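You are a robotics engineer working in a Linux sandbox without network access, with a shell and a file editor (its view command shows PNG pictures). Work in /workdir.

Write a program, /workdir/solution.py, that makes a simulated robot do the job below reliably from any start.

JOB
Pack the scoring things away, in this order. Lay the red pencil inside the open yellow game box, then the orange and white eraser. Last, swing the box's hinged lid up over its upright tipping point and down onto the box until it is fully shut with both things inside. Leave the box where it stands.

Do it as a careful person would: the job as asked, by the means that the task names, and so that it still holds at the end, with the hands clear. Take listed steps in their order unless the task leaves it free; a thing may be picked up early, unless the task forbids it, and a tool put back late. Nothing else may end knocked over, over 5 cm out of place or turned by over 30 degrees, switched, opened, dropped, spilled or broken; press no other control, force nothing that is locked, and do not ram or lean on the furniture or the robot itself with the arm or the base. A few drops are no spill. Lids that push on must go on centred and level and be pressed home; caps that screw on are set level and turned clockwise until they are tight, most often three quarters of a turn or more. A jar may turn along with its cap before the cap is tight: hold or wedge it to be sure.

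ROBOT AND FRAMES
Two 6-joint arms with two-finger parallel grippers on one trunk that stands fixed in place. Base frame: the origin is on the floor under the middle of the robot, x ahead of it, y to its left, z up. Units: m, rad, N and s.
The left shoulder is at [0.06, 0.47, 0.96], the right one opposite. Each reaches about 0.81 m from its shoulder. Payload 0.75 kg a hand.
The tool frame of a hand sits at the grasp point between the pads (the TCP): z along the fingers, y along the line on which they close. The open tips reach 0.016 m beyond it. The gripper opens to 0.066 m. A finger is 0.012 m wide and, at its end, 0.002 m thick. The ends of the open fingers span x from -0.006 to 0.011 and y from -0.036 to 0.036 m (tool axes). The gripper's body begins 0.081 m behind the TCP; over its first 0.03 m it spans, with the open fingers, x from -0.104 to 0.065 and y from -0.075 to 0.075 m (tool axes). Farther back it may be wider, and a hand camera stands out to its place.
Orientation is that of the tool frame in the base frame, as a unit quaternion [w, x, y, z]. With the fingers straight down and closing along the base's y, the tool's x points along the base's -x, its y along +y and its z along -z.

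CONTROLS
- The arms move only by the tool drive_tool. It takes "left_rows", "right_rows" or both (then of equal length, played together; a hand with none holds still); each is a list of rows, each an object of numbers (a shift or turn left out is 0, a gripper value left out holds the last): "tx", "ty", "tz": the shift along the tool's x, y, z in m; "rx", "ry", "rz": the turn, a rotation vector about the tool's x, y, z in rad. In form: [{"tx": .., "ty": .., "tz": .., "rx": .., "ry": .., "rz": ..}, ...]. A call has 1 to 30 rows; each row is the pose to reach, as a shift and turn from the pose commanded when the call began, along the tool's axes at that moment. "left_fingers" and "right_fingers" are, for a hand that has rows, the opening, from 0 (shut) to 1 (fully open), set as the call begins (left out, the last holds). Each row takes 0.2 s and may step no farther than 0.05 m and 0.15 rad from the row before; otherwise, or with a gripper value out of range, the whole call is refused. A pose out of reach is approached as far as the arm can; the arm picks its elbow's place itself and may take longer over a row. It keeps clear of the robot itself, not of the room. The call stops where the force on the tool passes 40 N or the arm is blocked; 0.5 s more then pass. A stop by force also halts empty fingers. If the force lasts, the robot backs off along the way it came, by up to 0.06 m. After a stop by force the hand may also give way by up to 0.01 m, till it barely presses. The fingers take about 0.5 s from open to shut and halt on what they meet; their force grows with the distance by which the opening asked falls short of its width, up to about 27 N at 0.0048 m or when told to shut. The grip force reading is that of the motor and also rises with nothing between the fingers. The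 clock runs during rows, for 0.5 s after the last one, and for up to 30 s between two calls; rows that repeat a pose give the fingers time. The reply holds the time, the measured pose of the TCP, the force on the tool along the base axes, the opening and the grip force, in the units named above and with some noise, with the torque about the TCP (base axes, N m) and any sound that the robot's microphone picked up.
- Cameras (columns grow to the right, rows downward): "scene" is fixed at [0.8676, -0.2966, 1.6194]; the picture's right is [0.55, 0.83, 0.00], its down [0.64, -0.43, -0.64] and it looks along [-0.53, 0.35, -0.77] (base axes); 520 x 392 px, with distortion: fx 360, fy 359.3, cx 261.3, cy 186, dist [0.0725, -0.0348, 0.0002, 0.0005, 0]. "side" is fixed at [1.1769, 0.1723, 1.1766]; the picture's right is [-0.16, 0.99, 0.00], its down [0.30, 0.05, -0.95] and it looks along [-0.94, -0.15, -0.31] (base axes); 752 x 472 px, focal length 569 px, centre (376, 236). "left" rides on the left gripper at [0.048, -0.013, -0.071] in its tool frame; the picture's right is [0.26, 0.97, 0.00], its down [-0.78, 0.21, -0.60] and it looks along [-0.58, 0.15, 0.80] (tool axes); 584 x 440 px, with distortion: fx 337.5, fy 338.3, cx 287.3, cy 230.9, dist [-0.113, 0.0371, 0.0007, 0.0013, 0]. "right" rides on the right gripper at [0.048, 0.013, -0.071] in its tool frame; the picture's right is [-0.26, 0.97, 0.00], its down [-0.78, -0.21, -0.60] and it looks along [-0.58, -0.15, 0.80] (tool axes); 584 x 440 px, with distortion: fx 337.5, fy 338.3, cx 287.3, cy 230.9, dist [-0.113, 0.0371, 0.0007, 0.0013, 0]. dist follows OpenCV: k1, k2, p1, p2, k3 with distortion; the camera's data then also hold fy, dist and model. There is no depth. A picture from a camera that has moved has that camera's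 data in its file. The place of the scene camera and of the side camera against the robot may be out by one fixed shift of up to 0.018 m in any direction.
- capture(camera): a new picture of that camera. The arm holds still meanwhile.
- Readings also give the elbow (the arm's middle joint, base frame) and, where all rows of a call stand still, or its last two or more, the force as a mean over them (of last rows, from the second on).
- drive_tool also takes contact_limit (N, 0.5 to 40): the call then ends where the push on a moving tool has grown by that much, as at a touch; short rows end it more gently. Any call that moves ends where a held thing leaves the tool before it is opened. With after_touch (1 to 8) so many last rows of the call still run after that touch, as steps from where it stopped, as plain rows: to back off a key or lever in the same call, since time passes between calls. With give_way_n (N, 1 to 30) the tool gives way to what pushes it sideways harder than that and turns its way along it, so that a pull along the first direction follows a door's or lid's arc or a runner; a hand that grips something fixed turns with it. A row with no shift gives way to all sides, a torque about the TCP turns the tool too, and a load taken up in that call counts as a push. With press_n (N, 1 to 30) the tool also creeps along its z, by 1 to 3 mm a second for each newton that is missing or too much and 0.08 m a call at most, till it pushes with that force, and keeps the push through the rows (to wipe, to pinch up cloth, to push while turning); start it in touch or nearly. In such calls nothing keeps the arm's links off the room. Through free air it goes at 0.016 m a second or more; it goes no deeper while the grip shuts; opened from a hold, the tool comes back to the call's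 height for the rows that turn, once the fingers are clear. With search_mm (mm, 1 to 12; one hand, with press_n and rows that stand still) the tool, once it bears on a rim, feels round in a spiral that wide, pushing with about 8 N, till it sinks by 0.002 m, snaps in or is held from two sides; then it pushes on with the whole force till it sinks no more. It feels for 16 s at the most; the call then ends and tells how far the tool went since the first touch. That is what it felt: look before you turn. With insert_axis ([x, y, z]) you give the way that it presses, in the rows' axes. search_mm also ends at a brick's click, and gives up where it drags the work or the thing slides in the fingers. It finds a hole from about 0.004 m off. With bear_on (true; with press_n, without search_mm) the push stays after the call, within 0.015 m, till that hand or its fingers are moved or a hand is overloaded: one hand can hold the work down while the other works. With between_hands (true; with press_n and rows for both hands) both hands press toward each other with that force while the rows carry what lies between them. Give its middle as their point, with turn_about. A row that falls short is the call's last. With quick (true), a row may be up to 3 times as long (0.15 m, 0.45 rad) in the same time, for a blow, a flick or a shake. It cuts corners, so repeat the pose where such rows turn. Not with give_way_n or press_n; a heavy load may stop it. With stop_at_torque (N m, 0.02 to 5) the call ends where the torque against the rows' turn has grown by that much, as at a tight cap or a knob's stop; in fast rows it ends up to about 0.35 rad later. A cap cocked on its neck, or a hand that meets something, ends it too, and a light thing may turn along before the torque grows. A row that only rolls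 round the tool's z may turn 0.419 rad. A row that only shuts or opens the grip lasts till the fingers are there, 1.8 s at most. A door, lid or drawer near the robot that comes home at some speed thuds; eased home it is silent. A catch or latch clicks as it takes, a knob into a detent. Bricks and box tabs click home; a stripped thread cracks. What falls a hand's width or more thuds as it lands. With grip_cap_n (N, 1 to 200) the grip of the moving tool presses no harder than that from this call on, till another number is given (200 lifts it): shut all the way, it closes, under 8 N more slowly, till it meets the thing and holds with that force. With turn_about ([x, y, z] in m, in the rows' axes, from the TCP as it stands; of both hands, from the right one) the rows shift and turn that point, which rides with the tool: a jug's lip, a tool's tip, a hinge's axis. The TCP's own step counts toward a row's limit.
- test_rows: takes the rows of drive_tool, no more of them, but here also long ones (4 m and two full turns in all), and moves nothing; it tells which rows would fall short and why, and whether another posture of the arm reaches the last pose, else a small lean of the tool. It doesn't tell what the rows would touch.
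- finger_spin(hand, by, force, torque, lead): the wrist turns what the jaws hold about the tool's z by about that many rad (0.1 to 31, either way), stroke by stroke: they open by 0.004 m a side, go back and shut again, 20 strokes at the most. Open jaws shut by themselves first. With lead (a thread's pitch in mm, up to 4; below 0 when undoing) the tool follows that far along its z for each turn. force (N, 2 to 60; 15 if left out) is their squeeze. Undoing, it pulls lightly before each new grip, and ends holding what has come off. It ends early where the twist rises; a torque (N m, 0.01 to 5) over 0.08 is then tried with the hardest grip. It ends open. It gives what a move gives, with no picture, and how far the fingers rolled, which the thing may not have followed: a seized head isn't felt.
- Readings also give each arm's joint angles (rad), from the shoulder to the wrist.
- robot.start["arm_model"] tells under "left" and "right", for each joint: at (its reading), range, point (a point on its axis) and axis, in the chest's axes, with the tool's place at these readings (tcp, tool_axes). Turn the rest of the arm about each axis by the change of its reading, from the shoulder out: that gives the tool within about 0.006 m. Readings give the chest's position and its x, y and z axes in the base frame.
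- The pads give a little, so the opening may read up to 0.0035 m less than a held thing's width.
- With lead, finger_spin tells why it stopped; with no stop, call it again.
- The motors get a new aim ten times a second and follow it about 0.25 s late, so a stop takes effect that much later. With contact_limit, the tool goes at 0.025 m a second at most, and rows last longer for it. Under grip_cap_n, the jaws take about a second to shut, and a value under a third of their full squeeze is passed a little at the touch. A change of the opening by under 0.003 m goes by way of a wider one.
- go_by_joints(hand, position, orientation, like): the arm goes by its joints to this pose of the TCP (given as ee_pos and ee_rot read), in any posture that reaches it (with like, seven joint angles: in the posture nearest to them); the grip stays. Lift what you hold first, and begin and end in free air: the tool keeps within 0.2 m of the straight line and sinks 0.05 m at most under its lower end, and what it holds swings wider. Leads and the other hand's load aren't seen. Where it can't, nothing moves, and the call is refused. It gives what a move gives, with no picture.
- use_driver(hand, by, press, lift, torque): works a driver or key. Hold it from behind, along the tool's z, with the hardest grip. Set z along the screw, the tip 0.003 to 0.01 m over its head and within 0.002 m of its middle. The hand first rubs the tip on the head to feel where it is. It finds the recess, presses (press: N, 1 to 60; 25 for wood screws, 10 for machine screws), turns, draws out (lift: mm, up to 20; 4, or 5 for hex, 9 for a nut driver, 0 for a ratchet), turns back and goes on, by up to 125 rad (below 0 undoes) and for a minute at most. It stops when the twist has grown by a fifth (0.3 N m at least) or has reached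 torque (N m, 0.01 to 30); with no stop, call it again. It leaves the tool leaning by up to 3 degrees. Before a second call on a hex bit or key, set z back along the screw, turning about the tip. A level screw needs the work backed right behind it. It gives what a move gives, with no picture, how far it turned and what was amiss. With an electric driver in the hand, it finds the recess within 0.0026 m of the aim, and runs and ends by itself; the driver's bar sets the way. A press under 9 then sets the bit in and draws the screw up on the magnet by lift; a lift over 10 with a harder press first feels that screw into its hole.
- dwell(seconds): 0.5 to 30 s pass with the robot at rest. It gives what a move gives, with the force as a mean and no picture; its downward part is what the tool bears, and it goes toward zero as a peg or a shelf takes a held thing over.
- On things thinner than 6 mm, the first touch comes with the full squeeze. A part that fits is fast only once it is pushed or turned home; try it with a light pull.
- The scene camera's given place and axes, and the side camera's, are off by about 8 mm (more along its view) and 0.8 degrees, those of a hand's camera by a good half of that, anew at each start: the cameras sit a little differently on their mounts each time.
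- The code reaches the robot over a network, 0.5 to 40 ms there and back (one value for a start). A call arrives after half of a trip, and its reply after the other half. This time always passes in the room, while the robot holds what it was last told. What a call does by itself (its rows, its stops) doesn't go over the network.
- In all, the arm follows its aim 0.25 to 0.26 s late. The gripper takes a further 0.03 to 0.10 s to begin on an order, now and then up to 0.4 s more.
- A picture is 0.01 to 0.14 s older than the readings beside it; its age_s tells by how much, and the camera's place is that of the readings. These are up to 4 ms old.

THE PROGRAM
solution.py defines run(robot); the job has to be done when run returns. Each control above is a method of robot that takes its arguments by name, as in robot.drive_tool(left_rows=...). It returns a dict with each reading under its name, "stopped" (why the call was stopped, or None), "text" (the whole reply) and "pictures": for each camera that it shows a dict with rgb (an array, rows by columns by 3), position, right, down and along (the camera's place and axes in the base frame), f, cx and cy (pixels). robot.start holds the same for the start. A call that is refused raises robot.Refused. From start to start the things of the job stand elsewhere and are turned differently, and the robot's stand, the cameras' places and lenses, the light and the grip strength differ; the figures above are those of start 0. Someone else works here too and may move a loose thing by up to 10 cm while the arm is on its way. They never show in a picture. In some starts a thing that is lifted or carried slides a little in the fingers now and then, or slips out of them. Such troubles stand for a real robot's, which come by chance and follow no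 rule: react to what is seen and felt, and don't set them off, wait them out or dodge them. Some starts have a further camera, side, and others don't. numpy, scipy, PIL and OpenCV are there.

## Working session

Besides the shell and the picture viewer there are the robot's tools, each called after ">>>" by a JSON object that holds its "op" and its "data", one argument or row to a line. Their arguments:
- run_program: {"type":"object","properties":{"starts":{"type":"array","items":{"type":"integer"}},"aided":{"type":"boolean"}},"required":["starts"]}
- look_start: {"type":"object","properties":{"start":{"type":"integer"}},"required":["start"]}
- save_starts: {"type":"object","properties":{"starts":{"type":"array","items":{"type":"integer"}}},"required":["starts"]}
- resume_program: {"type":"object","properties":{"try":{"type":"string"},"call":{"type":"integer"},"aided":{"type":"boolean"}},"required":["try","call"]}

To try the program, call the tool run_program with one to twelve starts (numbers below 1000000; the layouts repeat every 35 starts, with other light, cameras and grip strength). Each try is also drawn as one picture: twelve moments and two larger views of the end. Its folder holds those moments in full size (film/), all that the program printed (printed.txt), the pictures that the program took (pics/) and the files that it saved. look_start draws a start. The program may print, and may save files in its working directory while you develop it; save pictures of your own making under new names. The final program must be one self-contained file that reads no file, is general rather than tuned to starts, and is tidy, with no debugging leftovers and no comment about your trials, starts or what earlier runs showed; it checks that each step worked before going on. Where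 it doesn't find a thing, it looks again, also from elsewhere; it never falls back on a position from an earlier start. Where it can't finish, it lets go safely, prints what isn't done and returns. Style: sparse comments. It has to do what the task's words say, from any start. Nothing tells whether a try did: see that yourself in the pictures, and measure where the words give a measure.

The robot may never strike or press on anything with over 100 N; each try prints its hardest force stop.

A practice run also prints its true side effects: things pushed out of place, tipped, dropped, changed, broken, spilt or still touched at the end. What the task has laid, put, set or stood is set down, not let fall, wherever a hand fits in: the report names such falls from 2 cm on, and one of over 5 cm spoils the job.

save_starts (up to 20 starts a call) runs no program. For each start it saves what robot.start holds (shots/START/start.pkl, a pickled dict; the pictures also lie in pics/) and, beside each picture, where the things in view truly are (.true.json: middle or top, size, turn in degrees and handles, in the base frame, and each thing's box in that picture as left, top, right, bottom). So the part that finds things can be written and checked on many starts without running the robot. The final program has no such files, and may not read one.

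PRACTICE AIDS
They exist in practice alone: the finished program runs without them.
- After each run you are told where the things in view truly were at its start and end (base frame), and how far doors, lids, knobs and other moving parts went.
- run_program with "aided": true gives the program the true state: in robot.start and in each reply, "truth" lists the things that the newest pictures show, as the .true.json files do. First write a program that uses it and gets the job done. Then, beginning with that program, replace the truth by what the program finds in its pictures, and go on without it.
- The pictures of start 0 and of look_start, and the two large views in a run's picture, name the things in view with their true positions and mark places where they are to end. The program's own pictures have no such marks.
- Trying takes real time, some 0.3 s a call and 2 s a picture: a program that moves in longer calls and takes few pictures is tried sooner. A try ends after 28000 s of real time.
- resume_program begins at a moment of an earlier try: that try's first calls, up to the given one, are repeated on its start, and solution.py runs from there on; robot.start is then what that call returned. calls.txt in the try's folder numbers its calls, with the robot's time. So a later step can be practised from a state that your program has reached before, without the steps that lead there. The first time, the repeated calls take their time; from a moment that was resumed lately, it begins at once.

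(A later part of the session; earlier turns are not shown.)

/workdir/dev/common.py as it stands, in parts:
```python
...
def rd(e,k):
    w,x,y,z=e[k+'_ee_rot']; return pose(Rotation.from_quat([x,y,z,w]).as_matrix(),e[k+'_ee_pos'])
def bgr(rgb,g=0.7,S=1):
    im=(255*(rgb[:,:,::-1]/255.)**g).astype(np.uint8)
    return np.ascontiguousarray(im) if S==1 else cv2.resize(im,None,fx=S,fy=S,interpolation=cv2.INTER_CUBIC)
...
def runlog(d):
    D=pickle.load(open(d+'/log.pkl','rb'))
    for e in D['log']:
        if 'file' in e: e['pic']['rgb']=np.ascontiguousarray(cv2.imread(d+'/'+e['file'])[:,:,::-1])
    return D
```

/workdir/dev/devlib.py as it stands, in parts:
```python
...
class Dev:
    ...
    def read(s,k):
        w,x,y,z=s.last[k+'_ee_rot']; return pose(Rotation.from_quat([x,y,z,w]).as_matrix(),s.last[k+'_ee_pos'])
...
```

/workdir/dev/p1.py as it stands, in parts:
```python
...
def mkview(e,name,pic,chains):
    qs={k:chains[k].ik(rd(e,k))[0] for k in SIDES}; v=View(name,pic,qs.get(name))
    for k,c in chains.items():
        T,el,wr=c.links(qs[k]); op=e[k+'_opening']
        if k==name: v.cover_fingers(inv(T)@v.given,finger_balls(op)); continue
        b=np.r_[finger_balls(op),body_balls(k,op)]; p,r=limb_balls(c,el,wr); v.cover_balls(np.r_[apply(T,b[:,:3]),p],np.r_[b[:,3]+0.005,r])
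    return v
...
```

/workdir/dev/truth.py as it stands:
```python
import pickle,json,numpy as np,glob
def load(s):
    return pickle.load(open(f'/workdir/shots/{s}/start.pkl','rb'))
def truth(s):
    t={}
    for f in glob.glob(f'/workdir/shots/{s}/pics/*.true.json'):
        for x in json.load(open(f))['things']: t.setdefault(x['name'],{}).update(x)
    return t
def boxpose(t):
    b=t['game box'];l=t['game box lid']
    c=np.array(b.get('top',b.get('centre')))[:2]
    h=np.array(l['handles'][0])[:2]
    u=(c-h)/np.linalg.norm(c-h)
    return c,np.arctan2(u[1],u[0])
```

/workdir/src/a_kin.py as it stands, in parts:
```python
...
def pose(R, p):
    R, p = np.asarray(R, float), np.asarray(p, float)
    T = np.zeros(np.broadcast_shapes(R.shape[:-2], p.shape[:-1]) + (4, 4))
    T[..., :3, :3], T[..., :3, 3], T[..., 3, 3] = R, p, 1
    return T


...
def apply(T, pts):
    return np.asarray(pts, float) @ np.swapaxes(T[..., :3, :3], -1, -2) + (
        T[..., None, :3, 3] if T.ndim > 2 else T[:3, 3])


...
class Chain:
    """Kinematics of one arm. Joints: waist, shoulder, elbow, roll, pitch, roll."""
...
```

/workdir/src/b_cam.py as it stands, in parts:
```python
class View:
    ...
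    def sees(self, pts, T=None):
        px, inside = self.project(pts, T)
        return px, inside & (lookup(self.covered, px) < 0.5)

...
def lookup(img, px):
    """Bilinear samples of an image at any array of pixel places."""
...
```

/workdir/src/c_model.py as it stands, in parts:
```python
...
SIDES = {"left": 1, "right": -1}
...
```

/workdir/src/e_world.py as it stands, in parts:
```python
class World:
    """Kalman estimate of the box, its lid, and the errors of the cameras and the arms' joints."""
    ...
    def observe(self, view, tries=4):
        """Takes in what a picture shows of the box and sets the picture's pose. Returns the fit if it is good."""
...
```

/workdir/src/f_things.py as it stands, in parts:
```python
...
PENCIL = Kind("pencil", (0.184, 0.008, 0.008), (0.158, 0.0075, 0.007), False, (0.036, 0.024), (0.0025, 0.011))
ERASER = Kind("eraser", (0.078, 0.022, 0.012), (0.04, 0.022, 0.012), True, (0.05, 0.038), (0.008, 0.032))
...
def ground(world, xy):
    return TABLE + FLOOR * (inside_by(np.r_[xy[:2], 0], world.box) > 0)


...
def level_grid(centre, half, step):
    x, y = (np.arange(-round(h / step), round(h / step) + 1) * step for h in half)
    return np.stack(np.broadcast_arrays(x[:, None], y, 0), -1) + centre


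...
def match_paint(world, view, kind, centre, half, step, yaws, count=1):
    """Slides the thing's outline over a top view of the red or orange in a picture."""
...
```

View /workdir/runs/011_start33/film.png

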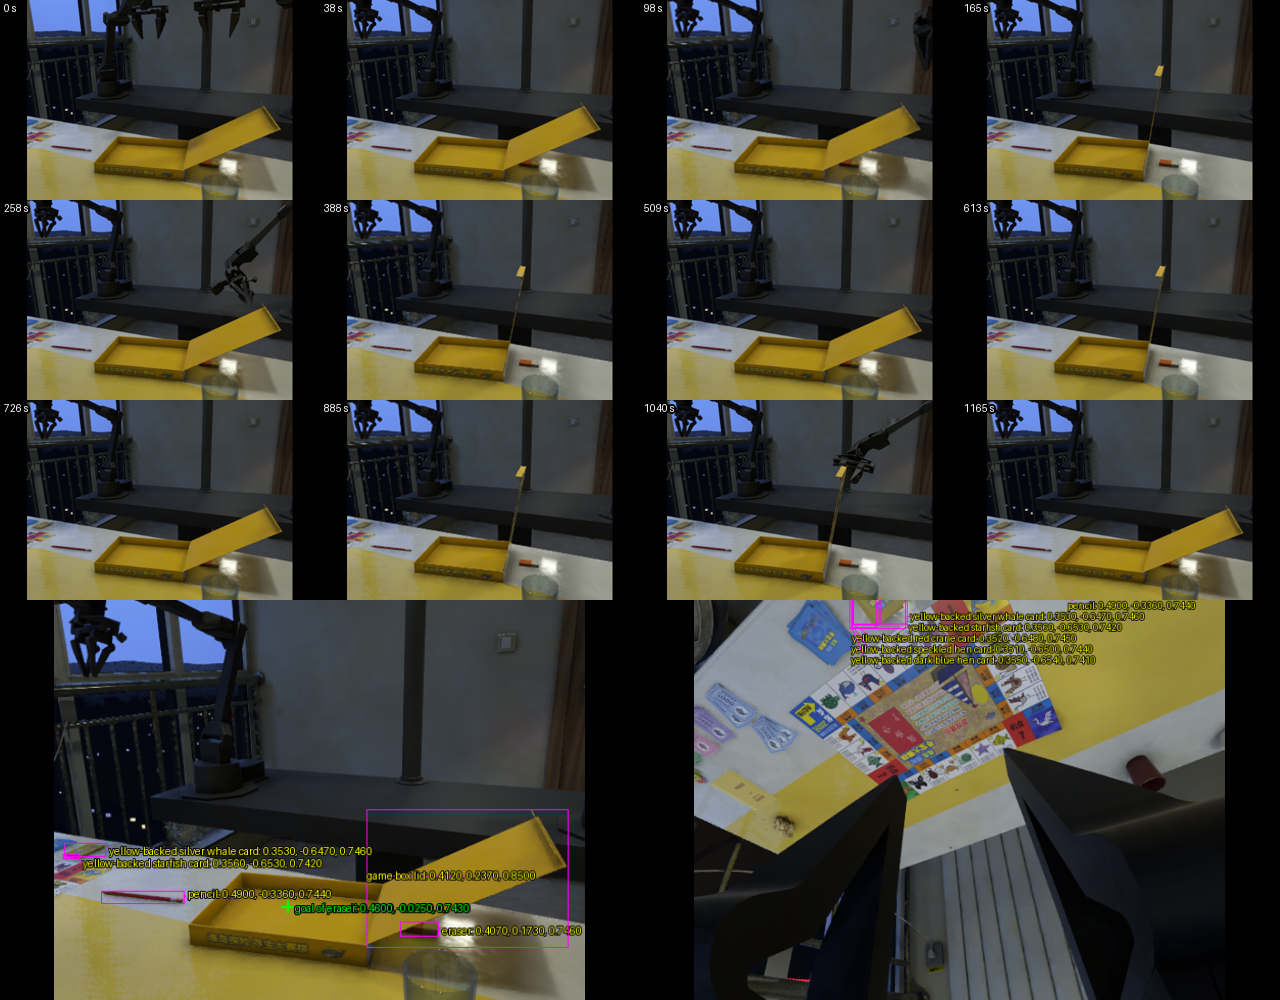

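View /workdir/runs/011_start7/film.png

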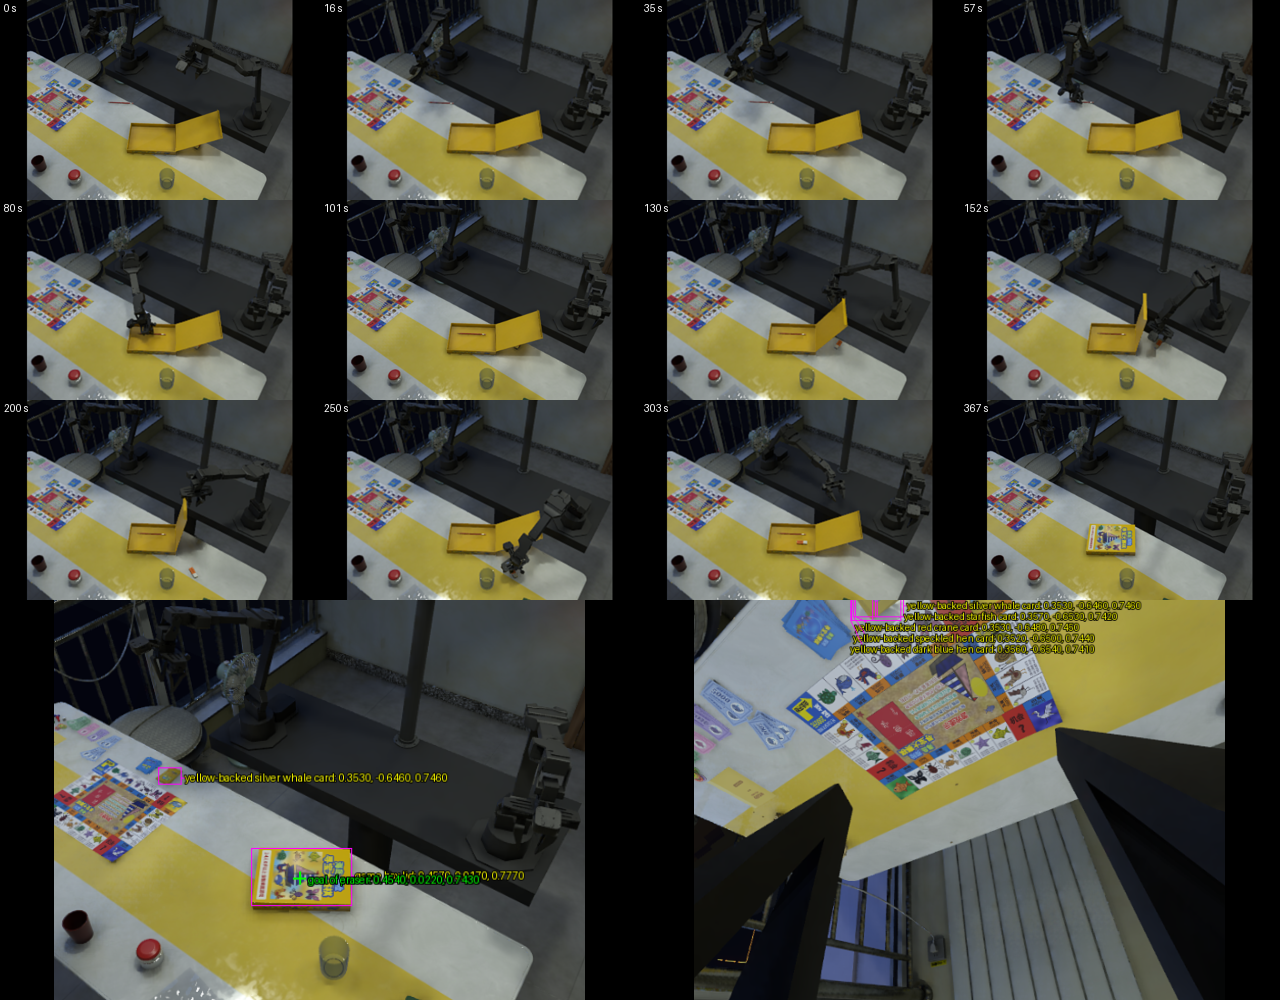

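```bash
cd /workdir && for s in 0 7 29 33; do ls -la --time-style=full-iso runs/011_start$s/{solution.py,log.pkl} | awk '{print $7,$9}'| cut -c1-8,19-; done; cat dev/common.py; sed -n 1,40p dev/p1.py; python3 - <<'E'
import cv2,numpy as np
f=['011_start33/c004','011_start33/c005','011_start33/c006','011_start29/c004','011_start29/c005','011_start0/c005']
im=[cv2.imread(f'runs/{x}.png') for x in f]
cv2.imwrite('pics/m.png',np.vstack([np.hstack(im[:3]),np.hstack(im[3:])]))
E
```

```text
02:01:19 runs/011_start0/log.pkl
01:57:07 runs/011_start0/solution.py
02:05:46 runs/011_start7/log.pkl
01:57:06 runs/011_start7/solution.py
02:03:24 runs/011_start29/log.pkl
01:56:59 runs/011_start29/solution.py
02:26:56 runs/011_start33/log.pkl
01:57:06 runs/011_start33/solution.py
import pickle,itertools,sys,glob,json,time
sys.path.insert(0,'/workdir/dev')
from truth import *
from scipy.optimize import least_squares
for _f in sorted(glob.glob('/workdir/src/*.py')): exec(compile(open(_f).read(),_f,'exec'))
def rd(e,k):
    w,x,y,z=e[k+'_ee_rot']; return pose(Rotation.from_quat([x,y,z,w]).as_matrix(),e[k+'_ee_pos'])
def bgr(rgb,g=0.7,S=1):
    im=(255*(rgb[:,:,::-1]/255.)**g).astype(np.uint8)
    return np.ascontiguousarray(im) if S==1 else cv2.resize(im,None,fx=S,fy=S,interpolation=cv2.INTER_CUBIC)
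def seg(im,v,a,b,col=(0,255,0),S=1,T=None):
    p,ok=v.project(np.linspace(a,b,20),T); p=(p+0.5)*S-0.5
    for i in range(19):
        if ok[i] and ok[i+1]: cv2.line(im,tuple((p[i]*16).astype(int)),tuple((p[i+1]*16).astype(int)),col,1,cv2.LINE_AA,4)
def cuboid(im,v,lo,hi,M=np.eye(4),**k):
    P=apply(M,np.array(list(itertools.product(*zip(lo,hi)))))
    for i in range(8):
        for b in(1,2,4):
            if not i&b: seg(im,v,P[i],P[i|b],**k)
def sheet(ims,n,path='/workdir/dev/z.png',size=None):
    size=size or ims[0].shape[1::-1]
    ims=[cv2.resize(i,size,interpolation=cv2.INTER_AREA) for i in ims]
    while len(ims)%n: ims.append(ims[0]*0)
    cv2.imwrite(path,np.vstack([np.hstack(ims[i:i+n]) for i in range(0,len(ims),n)]))
def trueB(t):
    c,a=boxpose(t); R=axis_rot(2,a); return pose(R,np.r_[c,0.74]-0.14*R[:,0])

def runlog(d):
    D=pickle.load(open(d+'/log.pkl','rb'))
    for e in D['log']:
        if 'file' in e: e['pic']['rgb']=np.ascontiguousarray(cv2.imread(d+'/'+e['file'])[:,:,::-1])
    return D
exec(open('/workdir/dev/common.py').read())
np.set_printoptions(precision=1,suppress=True,linewidth=220)
def mkview(e,name,pic,chains):
    qs={k:chains[k].ik(rd(e,k))[0] for k in SIDES}; v=View(name,pic,qs.get(name))
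    for k,c in chains.items():
        T,el,wr=c.links(qs[k]); op=e[k+'_opening']
        if k==name: v.cover_fingers(inv(T)@v.given,finger_balls(op)); continue
        b=np.r_[finger_balls(op),body_balls(k,op)]; p,r=limb_balls(c,el,wr); v.cover_balls(np.r_[apply(T,b[:,:3]),p],np.r_[b[:,3]+0.005,r])
    return v
if __name__=='__main__':
  cams=sys.argv[1].split(','); out={}
  for s in range(40):
    st=load(s); ch={k:Chain(st,k) for k in SIDES}; W=World(ch); V=[mkview(st,n,st['pictures'][n],ch) for n in cams]
    t0=time.time(); ok=W.find_box(V); B=trueB(truth(s)); d=twist_of(inv(B)@W.box); F=[W.observe(v) for v in V]
    print(s,ok,'mm',d[3:5]*1e3,'deg %.1f lid %.1f'%(np.degrees(d[2]),np.degrees(W.lid)),[f and (round(f.score),round(f.match,2),f.count) for f in F],'t %.1f'%(time.time()-t0),flush=True); out[s]=(W.x,W.P)
  pickle.dump(out,open(f'dev/box_{len(cams)}.pkl','wb'))
```

View /workdir/pics/m.png

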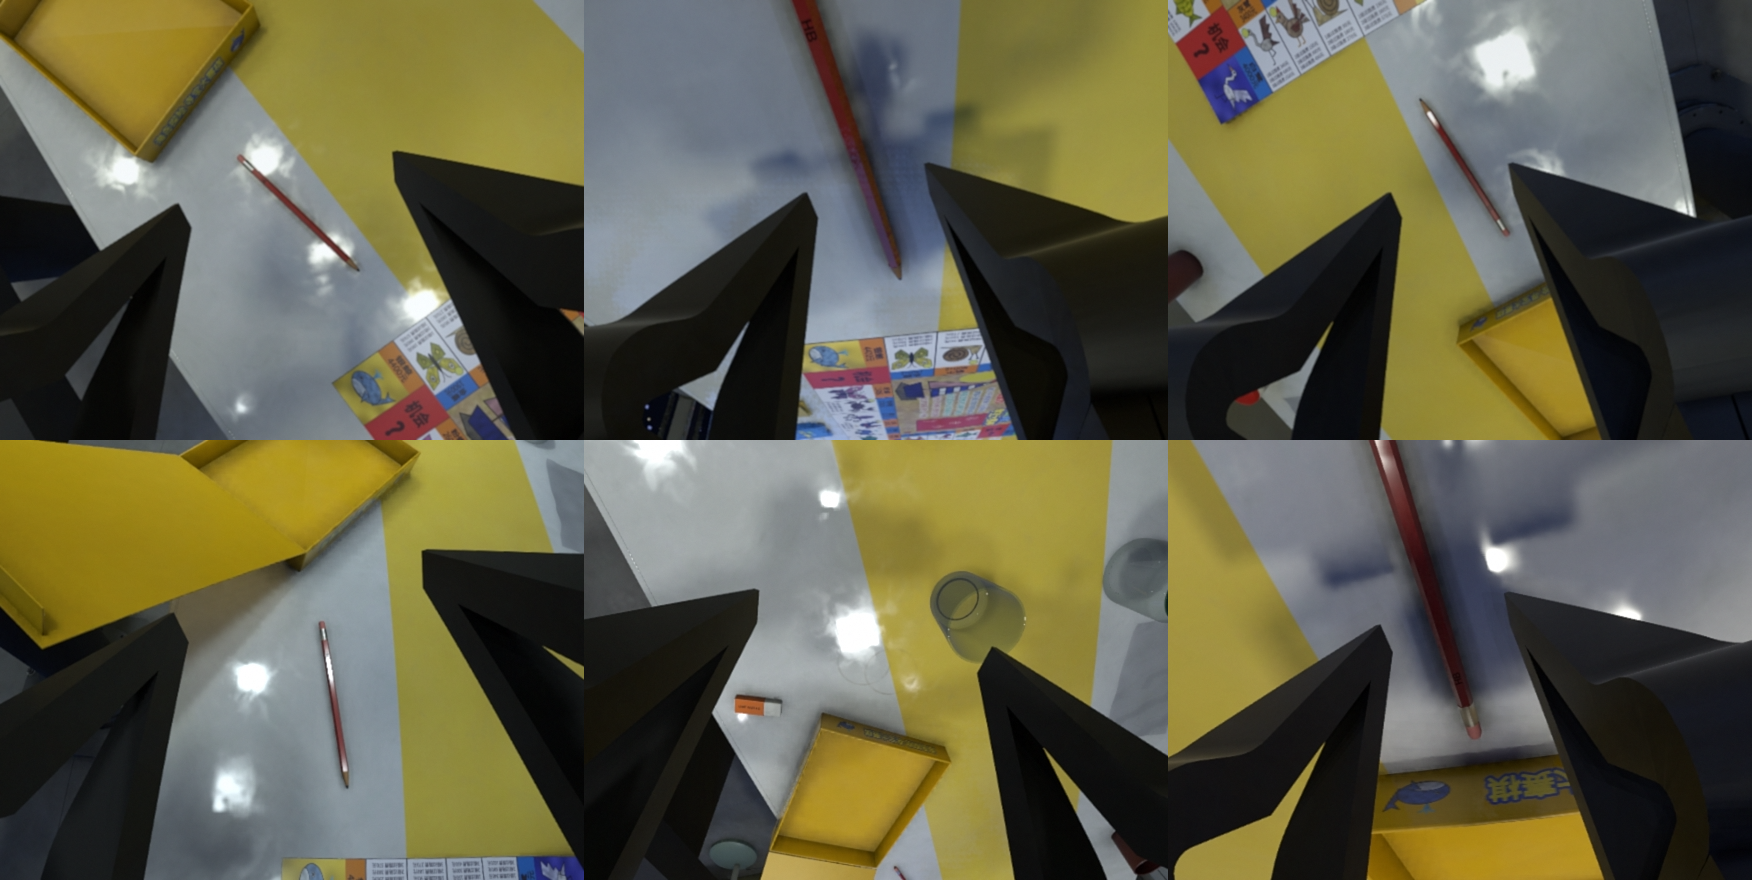

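```bash
cd /workdir && cat > dev/mv.py <<'E'
exec(open('/workdir/dev/common.py').read())
np.set_printoptions(precision=1,suppress=True,linewidth=220)
D=pickle.load(open('runs/'+sys.argv[1]+'/log.pkl','rb')); a,b=int(sys.argv[2]),int(sys.argv[3])
for m in D['moves']:
    if a<=m['n']<=b:
        s=m['side']; r=m['r']; T=rd(r,s); d=(m['aim'][:3,3]-T[:3,3])*1e3
        print(m['n'],s,'/'.join(m['who'][-3:-1]),m['rows'],'t%.1f'%r['time_s'],'p',T[:3,3]*1e3,'z',np.round(T[:3,2],2).tolist(),'yz %.2f'%T[2,1],'aim-p',d,'F',np.array(r[s+'_ft_force']),'op %.4f g %.0f'%(r[s+'_opening'],r[s+'_grasp_force']),r['stopped'] and 'STOP' or '')
E
python3 dev/mv.py 011_start7 10 24; python3 dev/mv.py 011_start7 34 61;  python3 dev/mv.py 011_start0 12 42
```

```text
10 right take/follow 9 t18.7 p [ 318.9 -342.4  792.1] z [-0.18, 0.31, -0.93] yz -0.01 aim-p [ 19.2  23.6 213.3] F [ 3.7 -1.   5.4] op 0.0360 g 0 
12 right pick/follow 3 t20.4 p [ 324.6 -338.2  791.4] z [-0.17, 0.31, -0.93] yz -0.02 aim-p [-9.9 -0.9 -0.6] F [-11.   -3.1   3.9] op 0.0360 g 0 
13 right pick/follow 6 t22.1 p [ 322.3 -336.6  769.1] z [-0.18, 0.32, -0.93] yz -0.02 aim-p [ 2.6  2.3 24.1] F [ 2.2 -1.   6.5] op 0.0360 g 0 
14 right g/touch_down 2 t23.0 p [ 322.1 -336.6  767.2] z [-0.17, 0.32, -0.93] yz -0.02 aim-p [-2.1  0.4  1. ] F [1.5 0.5 5.8] op 0.0360 g 0 
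15 right g/touch_down 2 t24.0 p [ 321.9 -336.5  765.2] z [-0.17, 0.32, -0.93] yz -0.02 aim-p [-1.9  0.3  1. ] F [3.  0.1 6.7] op 0.0360 g 0 
16 right g/touch_down 2 t24.9 p [ 321.8 -336.8  763.3] z [-0.17, 0.32, -0.93] yz -0.02 aim-p [-1.8  0.6  0.9] F [2.2 0.6 7. ] op 0.0360 g 0 
17 right g/touch_down 2 t25.8 p [ 321.  -337.   760.8] z [-0.18, 0.31, -0.93] yz -0.02 aim-p [-1.   0.8  1.4] F [-0.4 -0.8  6.6] op 0.0360 g 0 
18 right g/touch_down 2 t26.8 p [ 321.3 -336.7  759.3] z [-0.18, 0.31, -0.93] yz -0.02 aim-p [-1.3  0.5  0.9] F [ 2.2 -1.2 10.3] op 0.0361 g 0 
19 right g/touch_down 2 t27.7 p [ 321.5 -336.7  759.3] z [-0.17, 0.32, -0.93] yz -0.02 aim-p [-1.5  0.5 -1.1] F [ 3.8 -3.  16.3] op 0.0365 g 2 
20 right g/touch_down 2 t28.6 p [ 321.8 -336.7  759.3] z [-0.17, 0.32, -0.93] yz -0.01 aim-p [-1.8  0.5 -3.1] F [-1.6 -4.2 24.1] op 0.0370 g 4 
21 right g/touch_down 2 t29.5 p [ 321.6 -336.9  759.2] z [-0.17, 0.32, -0.93] yz -0.02 aim-p [-1.6  0.7 -5. ] F [ 1.6 -4.2 11.6] op 0.0363 g 1 
22 right pick/fingers 4 t30.3 p [ 316.9 -339.   759.2] z [-0.19, 0.31, -0.93] yz -0.03 aim-p [ 3.1  2.8 -1. ] F [-1.4  1.3 -1.9] op 0.0141 g 0 STOP
23 right line/follow 6 t32.1 p [ 318.7 -339.1  805.6] z [-0.18, 0.31, -0.93] yz -0.03 aim-p [ -1.8   0.1 -46.4] F [-1.7 -0.5 -9.9] op 0.0141 g 0 
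24 right take/follow 9 t34.6 p [ 382.9 -316.9 1012.5] z [-0.3, 0.38, -0.87] yz -0.04 aim-p [ -58.7  -19.5 -200.1] F [-0.3  0.2 -9.2] op 0.0141 g 0 
34 right pick/follow 3 t49.5 p [ 315.9 -338.7  794.9] z [-0.19, 0.33, -0.93] yz -0.03 aim-p [-1.7  0.9 -2. ] F [5.7 0.6 3. ] op 0.0363 g 0 
35 right pick/follow 6 t51.2 p [ 316.9 -338.8  773. ] z [-0.19, 0.33, -0.93] yz -0.02 aim-p [-3.1  0.7 19.9] F [ 2.7 -0.2  6.7] op 0.0363 g 0 
36 right g/touch_down 2 t52.1 p [ 316.6 -338.7  771. ] z [-0.19, 0.33, -0.93] yz -0.02 aim-p [-2.7  0.4 -0.9] F [ 2.9 -1.8  6.5] op 0.0363 g 0 
37 right g/touch_down 2 t53.1 p [ 315.9 -338.8  768.9] z [-0.19, 0.32, -0.93] yz -0.02 aim-p [-2.   0.5 -0.8] F [1.9 1.6 6.8] op 0.0363 g 0 
38 right g/touch_down 2 t54.0 p [ 315.6 -339.   765.7] z [-0.19, 0.33, -0.93] yz -0.03 aim-p [-1.7  0.7  0.4] F [ 0.2 -0.5  6.2] op 0.0363 g 0 
39 right g/touch_down 2 t54.9 p [ 315.7 -338.9  764. ] z [-0.19, 0.33, -0.93] yz -0.03 aim-p [-1.8  0.6  0.1] F [ 0.1 -0.8  7. ] op 0.0363 g 0 
40 right g/touch_down 2 t55.9 p [ 315.5 -338.8  761.7] z [-0.19, 0.33, -0.93] yz -0.03 aim-p [-1.6  0.5  0.4] F [ 0.6 -0.5  7. ] op 0.0363 g 0 
41 right g/touch_down 2 t56.8 p [ 314.5 -339.   759.7] z [-0.19, 0.32, -0.93] yz -0.03 aim-p [-0.6  0.7  0.4] F [-3.6 -0.7  6.1] op 0.0363 g 0 
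42 right g/touch_down 2 t57.7 p [ 314.7 -339.   759.2] z [-0.19, 0.32, -0.93] yz -0.03 aim-p [-0.8  0.7 -1.1] F [-6.3 -0.9 11.7] op 0.0365 g 0 
43 right g/touch_down 2 t58.6 p [ 314.9 -338.9  759.2] z [-0.19, 0.33, -0.93] yz -0.03 aim-p [-1.   0.6 -3.1] F [-7.  -4.2 16.4] op 0.0370 g 2 
44 right g/touch_down 2 t59.6 p [ 314.7 -339.   759.2] z [-0.2, 0.32, -0.93] yz -0.03 aim-p [-0.8  0.7 -5.1] F [-4.9 -1.5  5. ] op 0.0369 g 1 
45 right pick/fingers 4 t61.1 p [ 314.6 -339.8  759.4] z [-0.2, 0.32, -0.93] yz -0.03 aim-p [-0.7  1.5 -1.3] F [-5.7 -0.6  3.9] op 0.0056 g 33 
46 right pick/follow 7 t63.0 p [ 317.8 -339.2  796.6] z [-0.19, 0.33, -0.93] yz -0.02 aim-p [ -3.9   0.9 -38.5] F [ -2.1  -1.  -10.9] op 0.0055 g 33 
47 right take/follow 23 t68.9 p [418.7  -7.5 817. ] z [-0.21, 0.31, -0.93] yz -0.04 aim-p [ -96.  -328.7  -14.2] F [ -9.4 -10.5   3.7] op 0.0055 g 33 
48 right line/follow 7 t70.8 p [416.2 -11.4 778.8] z [-0.22, 0.3, -0.93] yz -0.05 aim-p [ 3.1  5.5 42.1] F [-13.3 -13.7   3.9] op 0.0055 g 33 
49 right g/touch_down 2 t71.8 p [416.6 -10.9 775.4] z [-0.22, 0.3, -0.93] yz -0.05 aim-p [-1.7  4.3  6.1] F [-18.3 -17.7   4. ] op 0.0055 g 33 
50 right g/touch_down 2 t72.7 p [416.6 -10.8 775.3] z [-0.22, 0.3, -0.93] yz -0.05 aim-p [-1.7  4.2  4.2] F [-7.4 -8.5  4.7] op 0.0055 g 33 
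51 right g/touch_down 2 t73.6 p [415.8 -11.5 771.5] z [-0.22, 0.3, -0.93] yz -0.06 aim-p [-0.9  4.9  6. ] F [-15.7 -16.1   4.5] op 0.0055 g 33 
52 right g/touch_down 2 t74.6 p [415.7 -11.3 769.2] z [-0.22, 0.3, -0.93] yz -0.06 aim-p [-0.8  4.7  6.3] F [-16.4 -17.6   4.9] op 0.0055 g 33 
53 right g/touch_down 2 t75.5 p [416.9 -10.3 769.4] z [-0.22, 0.3, -0.93] yz -0.05 aim-p [-2.   3.7  4.1] F [-4.  -3.8  4.1] op 0.0055 g 33 
54 right g/touch_down 2 t76.4 p [416.4 -10.6 766.8] z [-0.22, 0.3, -0.93] yz -0.05 aim-p [-1.5  4.   4.7] F [-9.  -8.3  6.2] op 0.0055 g 33 
55 right g/touch_down 2 t77.3 p [416.2 -10.8 765.1] z [-0.22, 0.3, -0.93] yz -0.05 aim-p [-1.3  4.2  4.4] F [-7.8 -8.   5.1] op 0.0055 g 32 
56 right g/touch_down 2 t78.3 p [417.3  -9.7 765.1] z [-0.22, 0.3, -0.93] yz -0.05 aim-p [-2.4  3.1  2.4] F [ 1.7 -0.1  5.3] op 0.0055 g 33 
57 right g/touch_down 2 t79.2 p [417.4  -9.6 765. ] z [-0.22, 0.3, -0.93] yz -0.05 aim-p [-2.5  3.   0.5] F [-17.6 -17.7   7.7] op 0.0055 g 33 
58 right g/touch_down 2 t80.1 p [418.   -8.9 765. ] z [-0.22, 0.3, -0.93] yz -0.05 aim-p [-3.1  2.3 -1.5] F [-5.7 -8.4  9.9] op 0.0055 g 33 
59 right g/touch_down 2 t81.1 p [418.1  -8.7 765. ] z [-0.22, 0.3, -0.93] yz -0.05 aim-p [-3.2  2.1 -3.5] F [-17.3 -18.    5.8] op 0.0055 g 33 
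60 right lay/release 3 t82.4 p [418.8  -8.2 764.4] z [-0.21, 0.31, -0.93] yz -0.04 aim-p [-3.9  1.6  1.1] F [3.5 2.9 3.7] op 0.0177 g 0 
61 right line/follow 6 t84.1 p [420.5  -7.8 804.3] z [-0.21, 0.3, -0.93] yz -0.04 aim-p [ -5.6   1.2 -38.8] F [-0.9 -0.9 -8.5] op 0.0177 g 0 
13 right pick/follow 3 t28.2 p [ 522.  -294.4  794.4] z [-0.0, -0.01, -1.0] yz -0.00 aim-p [-7.4  1.5 -3. ] F [-18.1  -7.1   2.5] op 0.0360 g 0 
14 right pick/follow 6 t29.9 p [ 522.8 -295.8  772.5] z [0.0, -0.01, -1.0] yz -0.00 aim-p [ 2.8  0.4 25.5] F [4.4 2.  5.5] op 0.0360 g 0 
15 right g/touch_down 2 t30.8 p [ 522.6 -295.6  770.8] z [0.0, -0.01, -1.0] yz -0.00 aim-p [-0.4 -1.   0.8] F [3.2 1.6 5.1] op 0.0360 g 0 
16 right g/touch_down 2 t31.8 p [ 522.1 -296.   767.7] z [-0.0, -0.01, -1.0] yz -0.00 aim-p [ 0.1 -0.6  1.9] F [1.1 0.7 5.6] op 0.0360 g 0 
17 right g/touch_down 2 t32.7 p [ 522.  -295.7  765.9] z [-0.0, -0.01, -1.0] yz 0.00 aim-p [ 0.2 -0.9  1.7] F [3.2 0.8 5.5] op 0.0360 g 0 
18 right g/touch_down 2 t33.6 p [ 522.1 -295.8  763.8] z [-0.0, -0.01, -1.0] yz -0.00 aim-p [ 0.1 -0.8  1.8] F [1.6 0.1 4.6] op 0.0360 g 0 
19 right g/touch_down 2 t34.5 p [ 521.8 -295.8  761.5] z [-0.0, -0.01, -1.0] yz 0.00 aim-p [ 0.4 -0.8  2.1] F [ 2.4 -0.2  5.3] op 0.0360 g 0 
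20 right g/touch_down 2 t35.4 p [ 521.7 -296.   759.9] z [-0.0, -0.01, -1.0] yz 0.00 aim-p [ 0.5 -0.6  1.7] F [ 2.4 -0.1  5.1] op 0.0360 g 0 
21 right g/touch_down 2 t36.3 p [ 521.7 -295.8  757.9] z [-0.0, -0.01, -1.0] yz -0.00 aim-p [ 0.5 -0.8  1.7] F [2.4 0.  5. ] op 0.0360 g 0 
22 right g/touch_down 2 t37.3 p [ 521.9 -295.8  756.7] z [-0.0, -0.01, -1.0] yz -0.00 aim-p [ 0.3 -0.8  0.9] F [1.1 0.4 8.1] op 0.0361 g 0 
23 right g/touch_down 2 t38.2 p [ 522.1 -295.8  756.7] z [0.0, -0.01, -1.0] yz -0.00 aim-p [ 0.1 -0.8 -1.1] F [-0.6 -0.6 11.2] op 0.0361 g 1 
24 right g/touch_down 2 t39.1 p [ 522.1 -295.8  756.6] z [0.0, -0.01, -1.0] yz -0.00 aim-p [ 0.1 -0.8 -3. ] F [-2.5 -1.1  6.5] op 0.0361 g 0 
25 right pick/fingers 4 t40.6 p [ 521.6 -295.5  756.4] z [-0.0, -0.01, -1.0] yz 0.00 aim-p [ 0.6 -1.1  1.2] F [-1.7  0.1  3.9] op 0.0060 g 27 
26 right pick/follow 7 t42.5 p [ 522.3 -294.1  793. ] z [-0.0, -0.02, -1.0] yz 0.00 aim-p [ -0.1  -2.5 -35.4] F [-2.9 -1.4 -9.1] op 0.0061 g 27 
27 right take/follow 23 t48.2 p [ 466.9 -126.   813.6] z [0.01, -0.01, -1.0] yz 0.01 aim-p [  63.1 -165.1    2.3] F [-17.5 -16.2   0.8] op 0.0060 g 27 
28 right line/follow 6 t49.9 p [ 466.  -125.6  777.2] z [0.0, -0.02, -1.0] yz 0.02 aim-p [ 2.   2.5 39.5] F [ 0.1 -0.9  5.4] op 0.0060 g 27 
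29 right g/touch_down 2 t50.8 p [ 466.2 -124.9  776.5] z [0.0, -0.02, -1.0] yz 0.02 aim-p [-0.5 -0.1  1.3] F [4.4 3.  3.8] op 0.0060 g 27 
30 right g/touch_down 2 t51.7 p [ 465.6 -125.5  772.3] z [-0.0, -0.02, -1.0] yz 0.02 aim-p [0.1 0.5 3.5] F [-3.2 -3.2  4. ] op 0.0060 g 26 
31 right g/touch_down 2 t52.6 p [ 465.4 -125.4  770.7] z [-0.0, -0.02, -1.0] yz 0.02 aim-p [0.3 0.4 3.1] F [-4.3 -4.3  4.7] op 0.0060 g 27 
32 right g/touch_down 2 t53.6 p [ 465.8 -125.1  769.4] z [0.0, -0.02, -1.0] yz 0.02 aim-p [-0.1  0.1  2.4] F [-0.8 -1.   4.7] op 0.0060 g 27 
33 right g/touch_down 2 t54.5 p [ 466.1 -124.8  768.2] z [0.0, -0.02, -1.0] yz 0.02 aim-p [-0.4 -0.2  1.6] F [2.  1.4 5.4] op 0.0060 g 27 
34 right g/touch_down 2 t55.4 p [ 466.  -124.8  765.9] z [0.0, -0.02, -1.0] yz 0.02 aim-p [-0.3 -0.2  1.9] F [2.  1.4 5.1] op 0.0060 g 28 
35 right g/touch_down 2 t56.3 p [ 465.5 -125.2  763.3] z [0.0, -0.02, -1.0] yz 0.02 aim-p [0.2 0.2 2.5] F [-1.7 -1.8  4.9] op 0.0060 g 27 
36 right g/touch_down 2 t57.2 p [ 465.7 -124.9  761.8] z [0.0, -0.02, -1.0] yz 0.02 aim-p [-0.  -0.1  2. ] F [-1.3 -1.8  5.4] op 0.0060 g 27 
37 right g/touch_down 2 t58.1 p [ 465.6 -125.1  760.5] z [0.0, -0.02, -1.0] yz 0.02 aim-p [0.1 0.1 1.3] F [-0.7 -1.5  7.2] op 0.0060 g 27 
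38 right g/touch_down 2 t59.1 p [ 465.8 -125.   760.5] z [0.0, -0.02, -1.0] yz 0.02 aim-p [-0.1  0.  -0.7] F [-4.7 -3.3 10.6] op 0.0060 g 26 
39 right g/touch_down 2 t60.0 p [ 465.8 -125.   760.4] z [0.0, -0.02, -1.0] yz 0.02 aim-p [-0.1  0.  -2.6] F [-4.5 -3.3  5.6] op 0.0060 g 27 
40 right lay/release 3 t62.1 p [ 465.9 -124.9  760.5] z [0.0, -0.02, -1.0] yz 0.02 aim-p [-0.2 -0.1  1.3] F [ 1.   1.5 -1.1] op 0.0181 g 0 
41 right line/follow 6 t63.9 p [ 467.1 -123.8  804.1] z [0.01, -0.01, -1.0] yz 0.01 aim-p [ -1.4  -1.2 -42.3] F [-0.8 -1.  -7.9] op 0.0181 g 0 
42 right take/follow 11 t66.7 p [ 398.3 -130.7 1003.2] z [0.18, -0.49, -0.85] yz 0.16 aim-p [  74.9   13.  -173.7] F [-3.3 -5.3 -9.8] op 0.0181 g 0 
```

```bash
cd /workdir && cat > dev/boxmove.py <<'E'
exec(open('/workdir/dev/p1.py').read().split("if __name__")[0])
for d in sys.argv[1:]:
    D=runlog('runs/'+d); st=D['start']; ch={k:Chain(st,k) for k in SIDES}; L=D['log']; ref=L[min(6,len(L)-1)]['x']; out=[]; first=None
    for i,e in enumerate(L[:60]):
        if e['cam']!='scene': continue
        W=World(ch); W.x=ref.copy(); W.x[:4]=L[min(i+2,len(L)-1)]['x'][:4]; W.P=np.diag(np.r_[0.008**2,0.008**2,0.02**2,0.03**2,np.full(36,1e-10)]); v=mkview(e,'scene',e['pic'],ch)
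        f=W.observe(v); f=W.observe(v); c=apply(W.box,[0.14,0,0])
        first=first if first is not None else np.r_[c[:2],W.x[2]]
        out.append('c%d#%d %s(%.1f %.1f %.1f°)'%(i,e['n'],'' if f else '?',*((c[:2]-first[:2])*1e3),np.degrees(W.x[2]-first[2])))
    print(d,' '.join(out))
E
OMP_NUM_THREADS=1 python3 dev/boxmove.py 010_start12 011_start0 011_start7 011_start29 011_start33; python3 dev/mv.py 010_start12 88 100
```

```text
010_start12 c0#3 (0.0 0.0 0.0°) c2#5 (0.1 -0.0 0.0°) c7#42 (-0.0 0.6 -0.0°) c12#81 (2.1 5.1 -0.6°) c17#99 (0.5 8.7 -1.2°)
011_start0 c0#3 (0.0 0.0 0.0°) c2#5 (0.0 -0.0 -0.0°) c7#45 (0.4 -5.7 -0.4°)
011_start7 c0#3 (0.0 0.0 0.0°) c2#5 (0.1 0.1 -0.0°) c7#27 (0.2 -0.3 0.0°) c12#66 (0.8 0.1 0.0°) c17#82 (0.2 -0.5 -0.1°) c24#132 (1.2 0.3 -0.2°) c31#182 (7.4 -2.2 0.5°)
011_start29 c0#3 (0.0 0.0 0.0°) c2#5 (0.0 0.0 -0.0°) c10#52 (-4.8 -1.5 -0.1°) c17#105 (-3.7 -7.1 -1.2°)
011_start33 c0#3 (0.0 0.0 0.0°) c2#5 (0.0 0.0 0.0°) c8#18 (-0.3 0.2 0.0°) c20#51 (1.2 2.0 -0.5°) c23#58 (1.2 1.4 -0.2°) c28#69 (1.3 1.5 -0.2°) c41#107 (0.5 1.8 -0.6°) c44#113 (0.5 1.7 -0.6°) c57#148 (2.1 3.4 -1.0°)
88 right swing/fingers 1 t150.5 p [ 447.9 -356.7 1157.5] z [0.1, 0.82, -0.57] yz 0.40 aim-p [2.1 2.2 3.6] F [ 3.2 -1.   2.9] op 0.0421 g 0 
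89 right take/follow 20 t155.1 p [ 598.5 -238.1  916.6] z [0.49, 0.75, -0.45] yz -0.79 aim-p [-148.5 -116.4  244.5] F [ 2.9 -1.2  5.4] op 0.0421 g 0 
91 right swing/follow 3 t156.4 p [ 597.2 -239.5  913.3] z [0.49, 0.74, -0.46] yz -0.79 aim-p [0.1 0.8 1.8] F [5.2 1.  3.6] op 0.0421 g 0 
92 right swing/follow 9 t158.8 p [ 625.7 -194.7  887.6] z [0.49, 0.74, -0.46] yz -0.79 aim-p [-28.2 -47.9  26.8] F [-17.   -5.6   4.2] op 0.0421 g 0 
93 right swing/follow 14 t162.2 p [ 561.  -160.2  961.6] z [0.32, 0.89, -0.33] yz -0.49 aim-p [ 68.9 -34.  -68.9] F [17.3  6.1 -5.9] op 0.0305 g 0 
94 right swing/follow 15 t165.7 p [473.1 -99.8 986.4] z [0.32, 0.89, -0.33] yz 0.03 aim-p [ 86.8 -61.4  -1.9] F [16.2  6.7 -4.4] op 0.0245 g 0 
95 right swing/follow 19 t170.1 p [388.7 -44.1 952.2] z [0.32, 0.89, -0.34] yz 0.50 aim-p [ 82.5 -57.2  50.7] F [3.6 2.5 5.7] op 0.0284 g 0 
96 right swing/follow 17 t174.4 p [332.   -2.9 870.8] z [0.3, 0.83, -0.47] yz 0.77 aim-p [ 55.9 -41.9  78.2] F [ -5.8 -11.5   4.8] op 0.0352 g 0 
97 right swing/follow 14 t177.8 p [289.1  30.5 814.1] z [0.09, 0.88, -0.47] yz 0.84 aim-p [ 44.8 -30.3  58.9] F [ -7.  -10.6   7.9] op 0.0405 g 0 
98 right swing/follow 19 t182.2 p [276.1 -15.5 827.9] z [0.1, 0.88, -0.47] yz 0.85 aim-p [ 15.6  48.6 -10.9] F [  5.9  11.7 -10.5] op 0.0405 g 0 
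```

```bash
cd /workdir && cat > dev/det.py <<'E'
exec(open('/workdir/dev/p1.py').read().split("if __name__")[0])
def state(D,i):
    st=D['start']; ch={k:Chain(st,k) for k in SIDES}; e=D['log'][i]; W=World(ch); W.x,W.P=e['x'].copy(),e['P'].copy()
    v=mkview(e,e['cam'],e['pic'],ch)
    if i<2 and len(D['log'])>2: W.x,W.P=D['log'][2]['x'].copy(),D['log'][2]['P'].copy()
    W.observe(v); return W,v
def topview(W,v,c,half=0.13,step=0.0008):
    pts=level_grid(np.r_[c[:2],ground(W,c)],(half,half),step); px,ok=v.sees(pts)
    return lookup(v.rgb,px)*np.where(ok,1,0.4)[...,None],lookup(v.log,px)
if __name__=='__main__':
    ims=[]
    for run,i,kind,c in [('011_start29',4,PENCIL,(0.506,-0.2)),('011_start33',5,PENCIL,(0.49,-0.336)),('011_start0',5,PENCIL,(0.52,-0.3)),('010_start12',11,ERASER,(0.376,0.09)),('011_start7',11,PENCIL,(0.416,0)),('011_start29',14,ERASER,(0.517,0.15))]:
        D=runlog('runs/'+run); W,v=state(D,i); rgb,lg=topview(W,v,np.array(c))
        print(run,i,[(s.pose[:2,3].round(3).tolist(),round(float(s.score),2),round(float(s.seen),2)) for s in match_paint(W,v,kind,np.array(c),[0.13,0.13],0.0015,np.arange(0,np.pi,np.pi/60))])
        r,g,b=np.moveaxis(lg,-1,0); gray=lambda a:np.repeat(np.clip(a,0,255).astype(np.uint8)[...,None],3,-1)
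        ims.append(np.vstack([bgr(rgb),gray(100+(r-g)*300),gray(100+(g-b)*120)]))
    cv2.imwrite('pics/m.png',np.hstack(ims))
E
OMP_NUM_THREADS=1 python3 dev/det.py
```

```text
011_start29 4 [([0.507, -0.194], 0.44, 1.0)]
011_start33 5 [([0.492, -0.332], 0.24, 0.79)]
011_start0 5 [([0.522, -0.291], 0.51, 0.83)]
010_start12 11 [([0.376, 0.088], 0.43, 0.82)]
011_start7 11 [([0.416, -0.003], 0.53, 1.0)]
011_start29 14 [([0.516, 0.152], 0.6, 1.0)]
```

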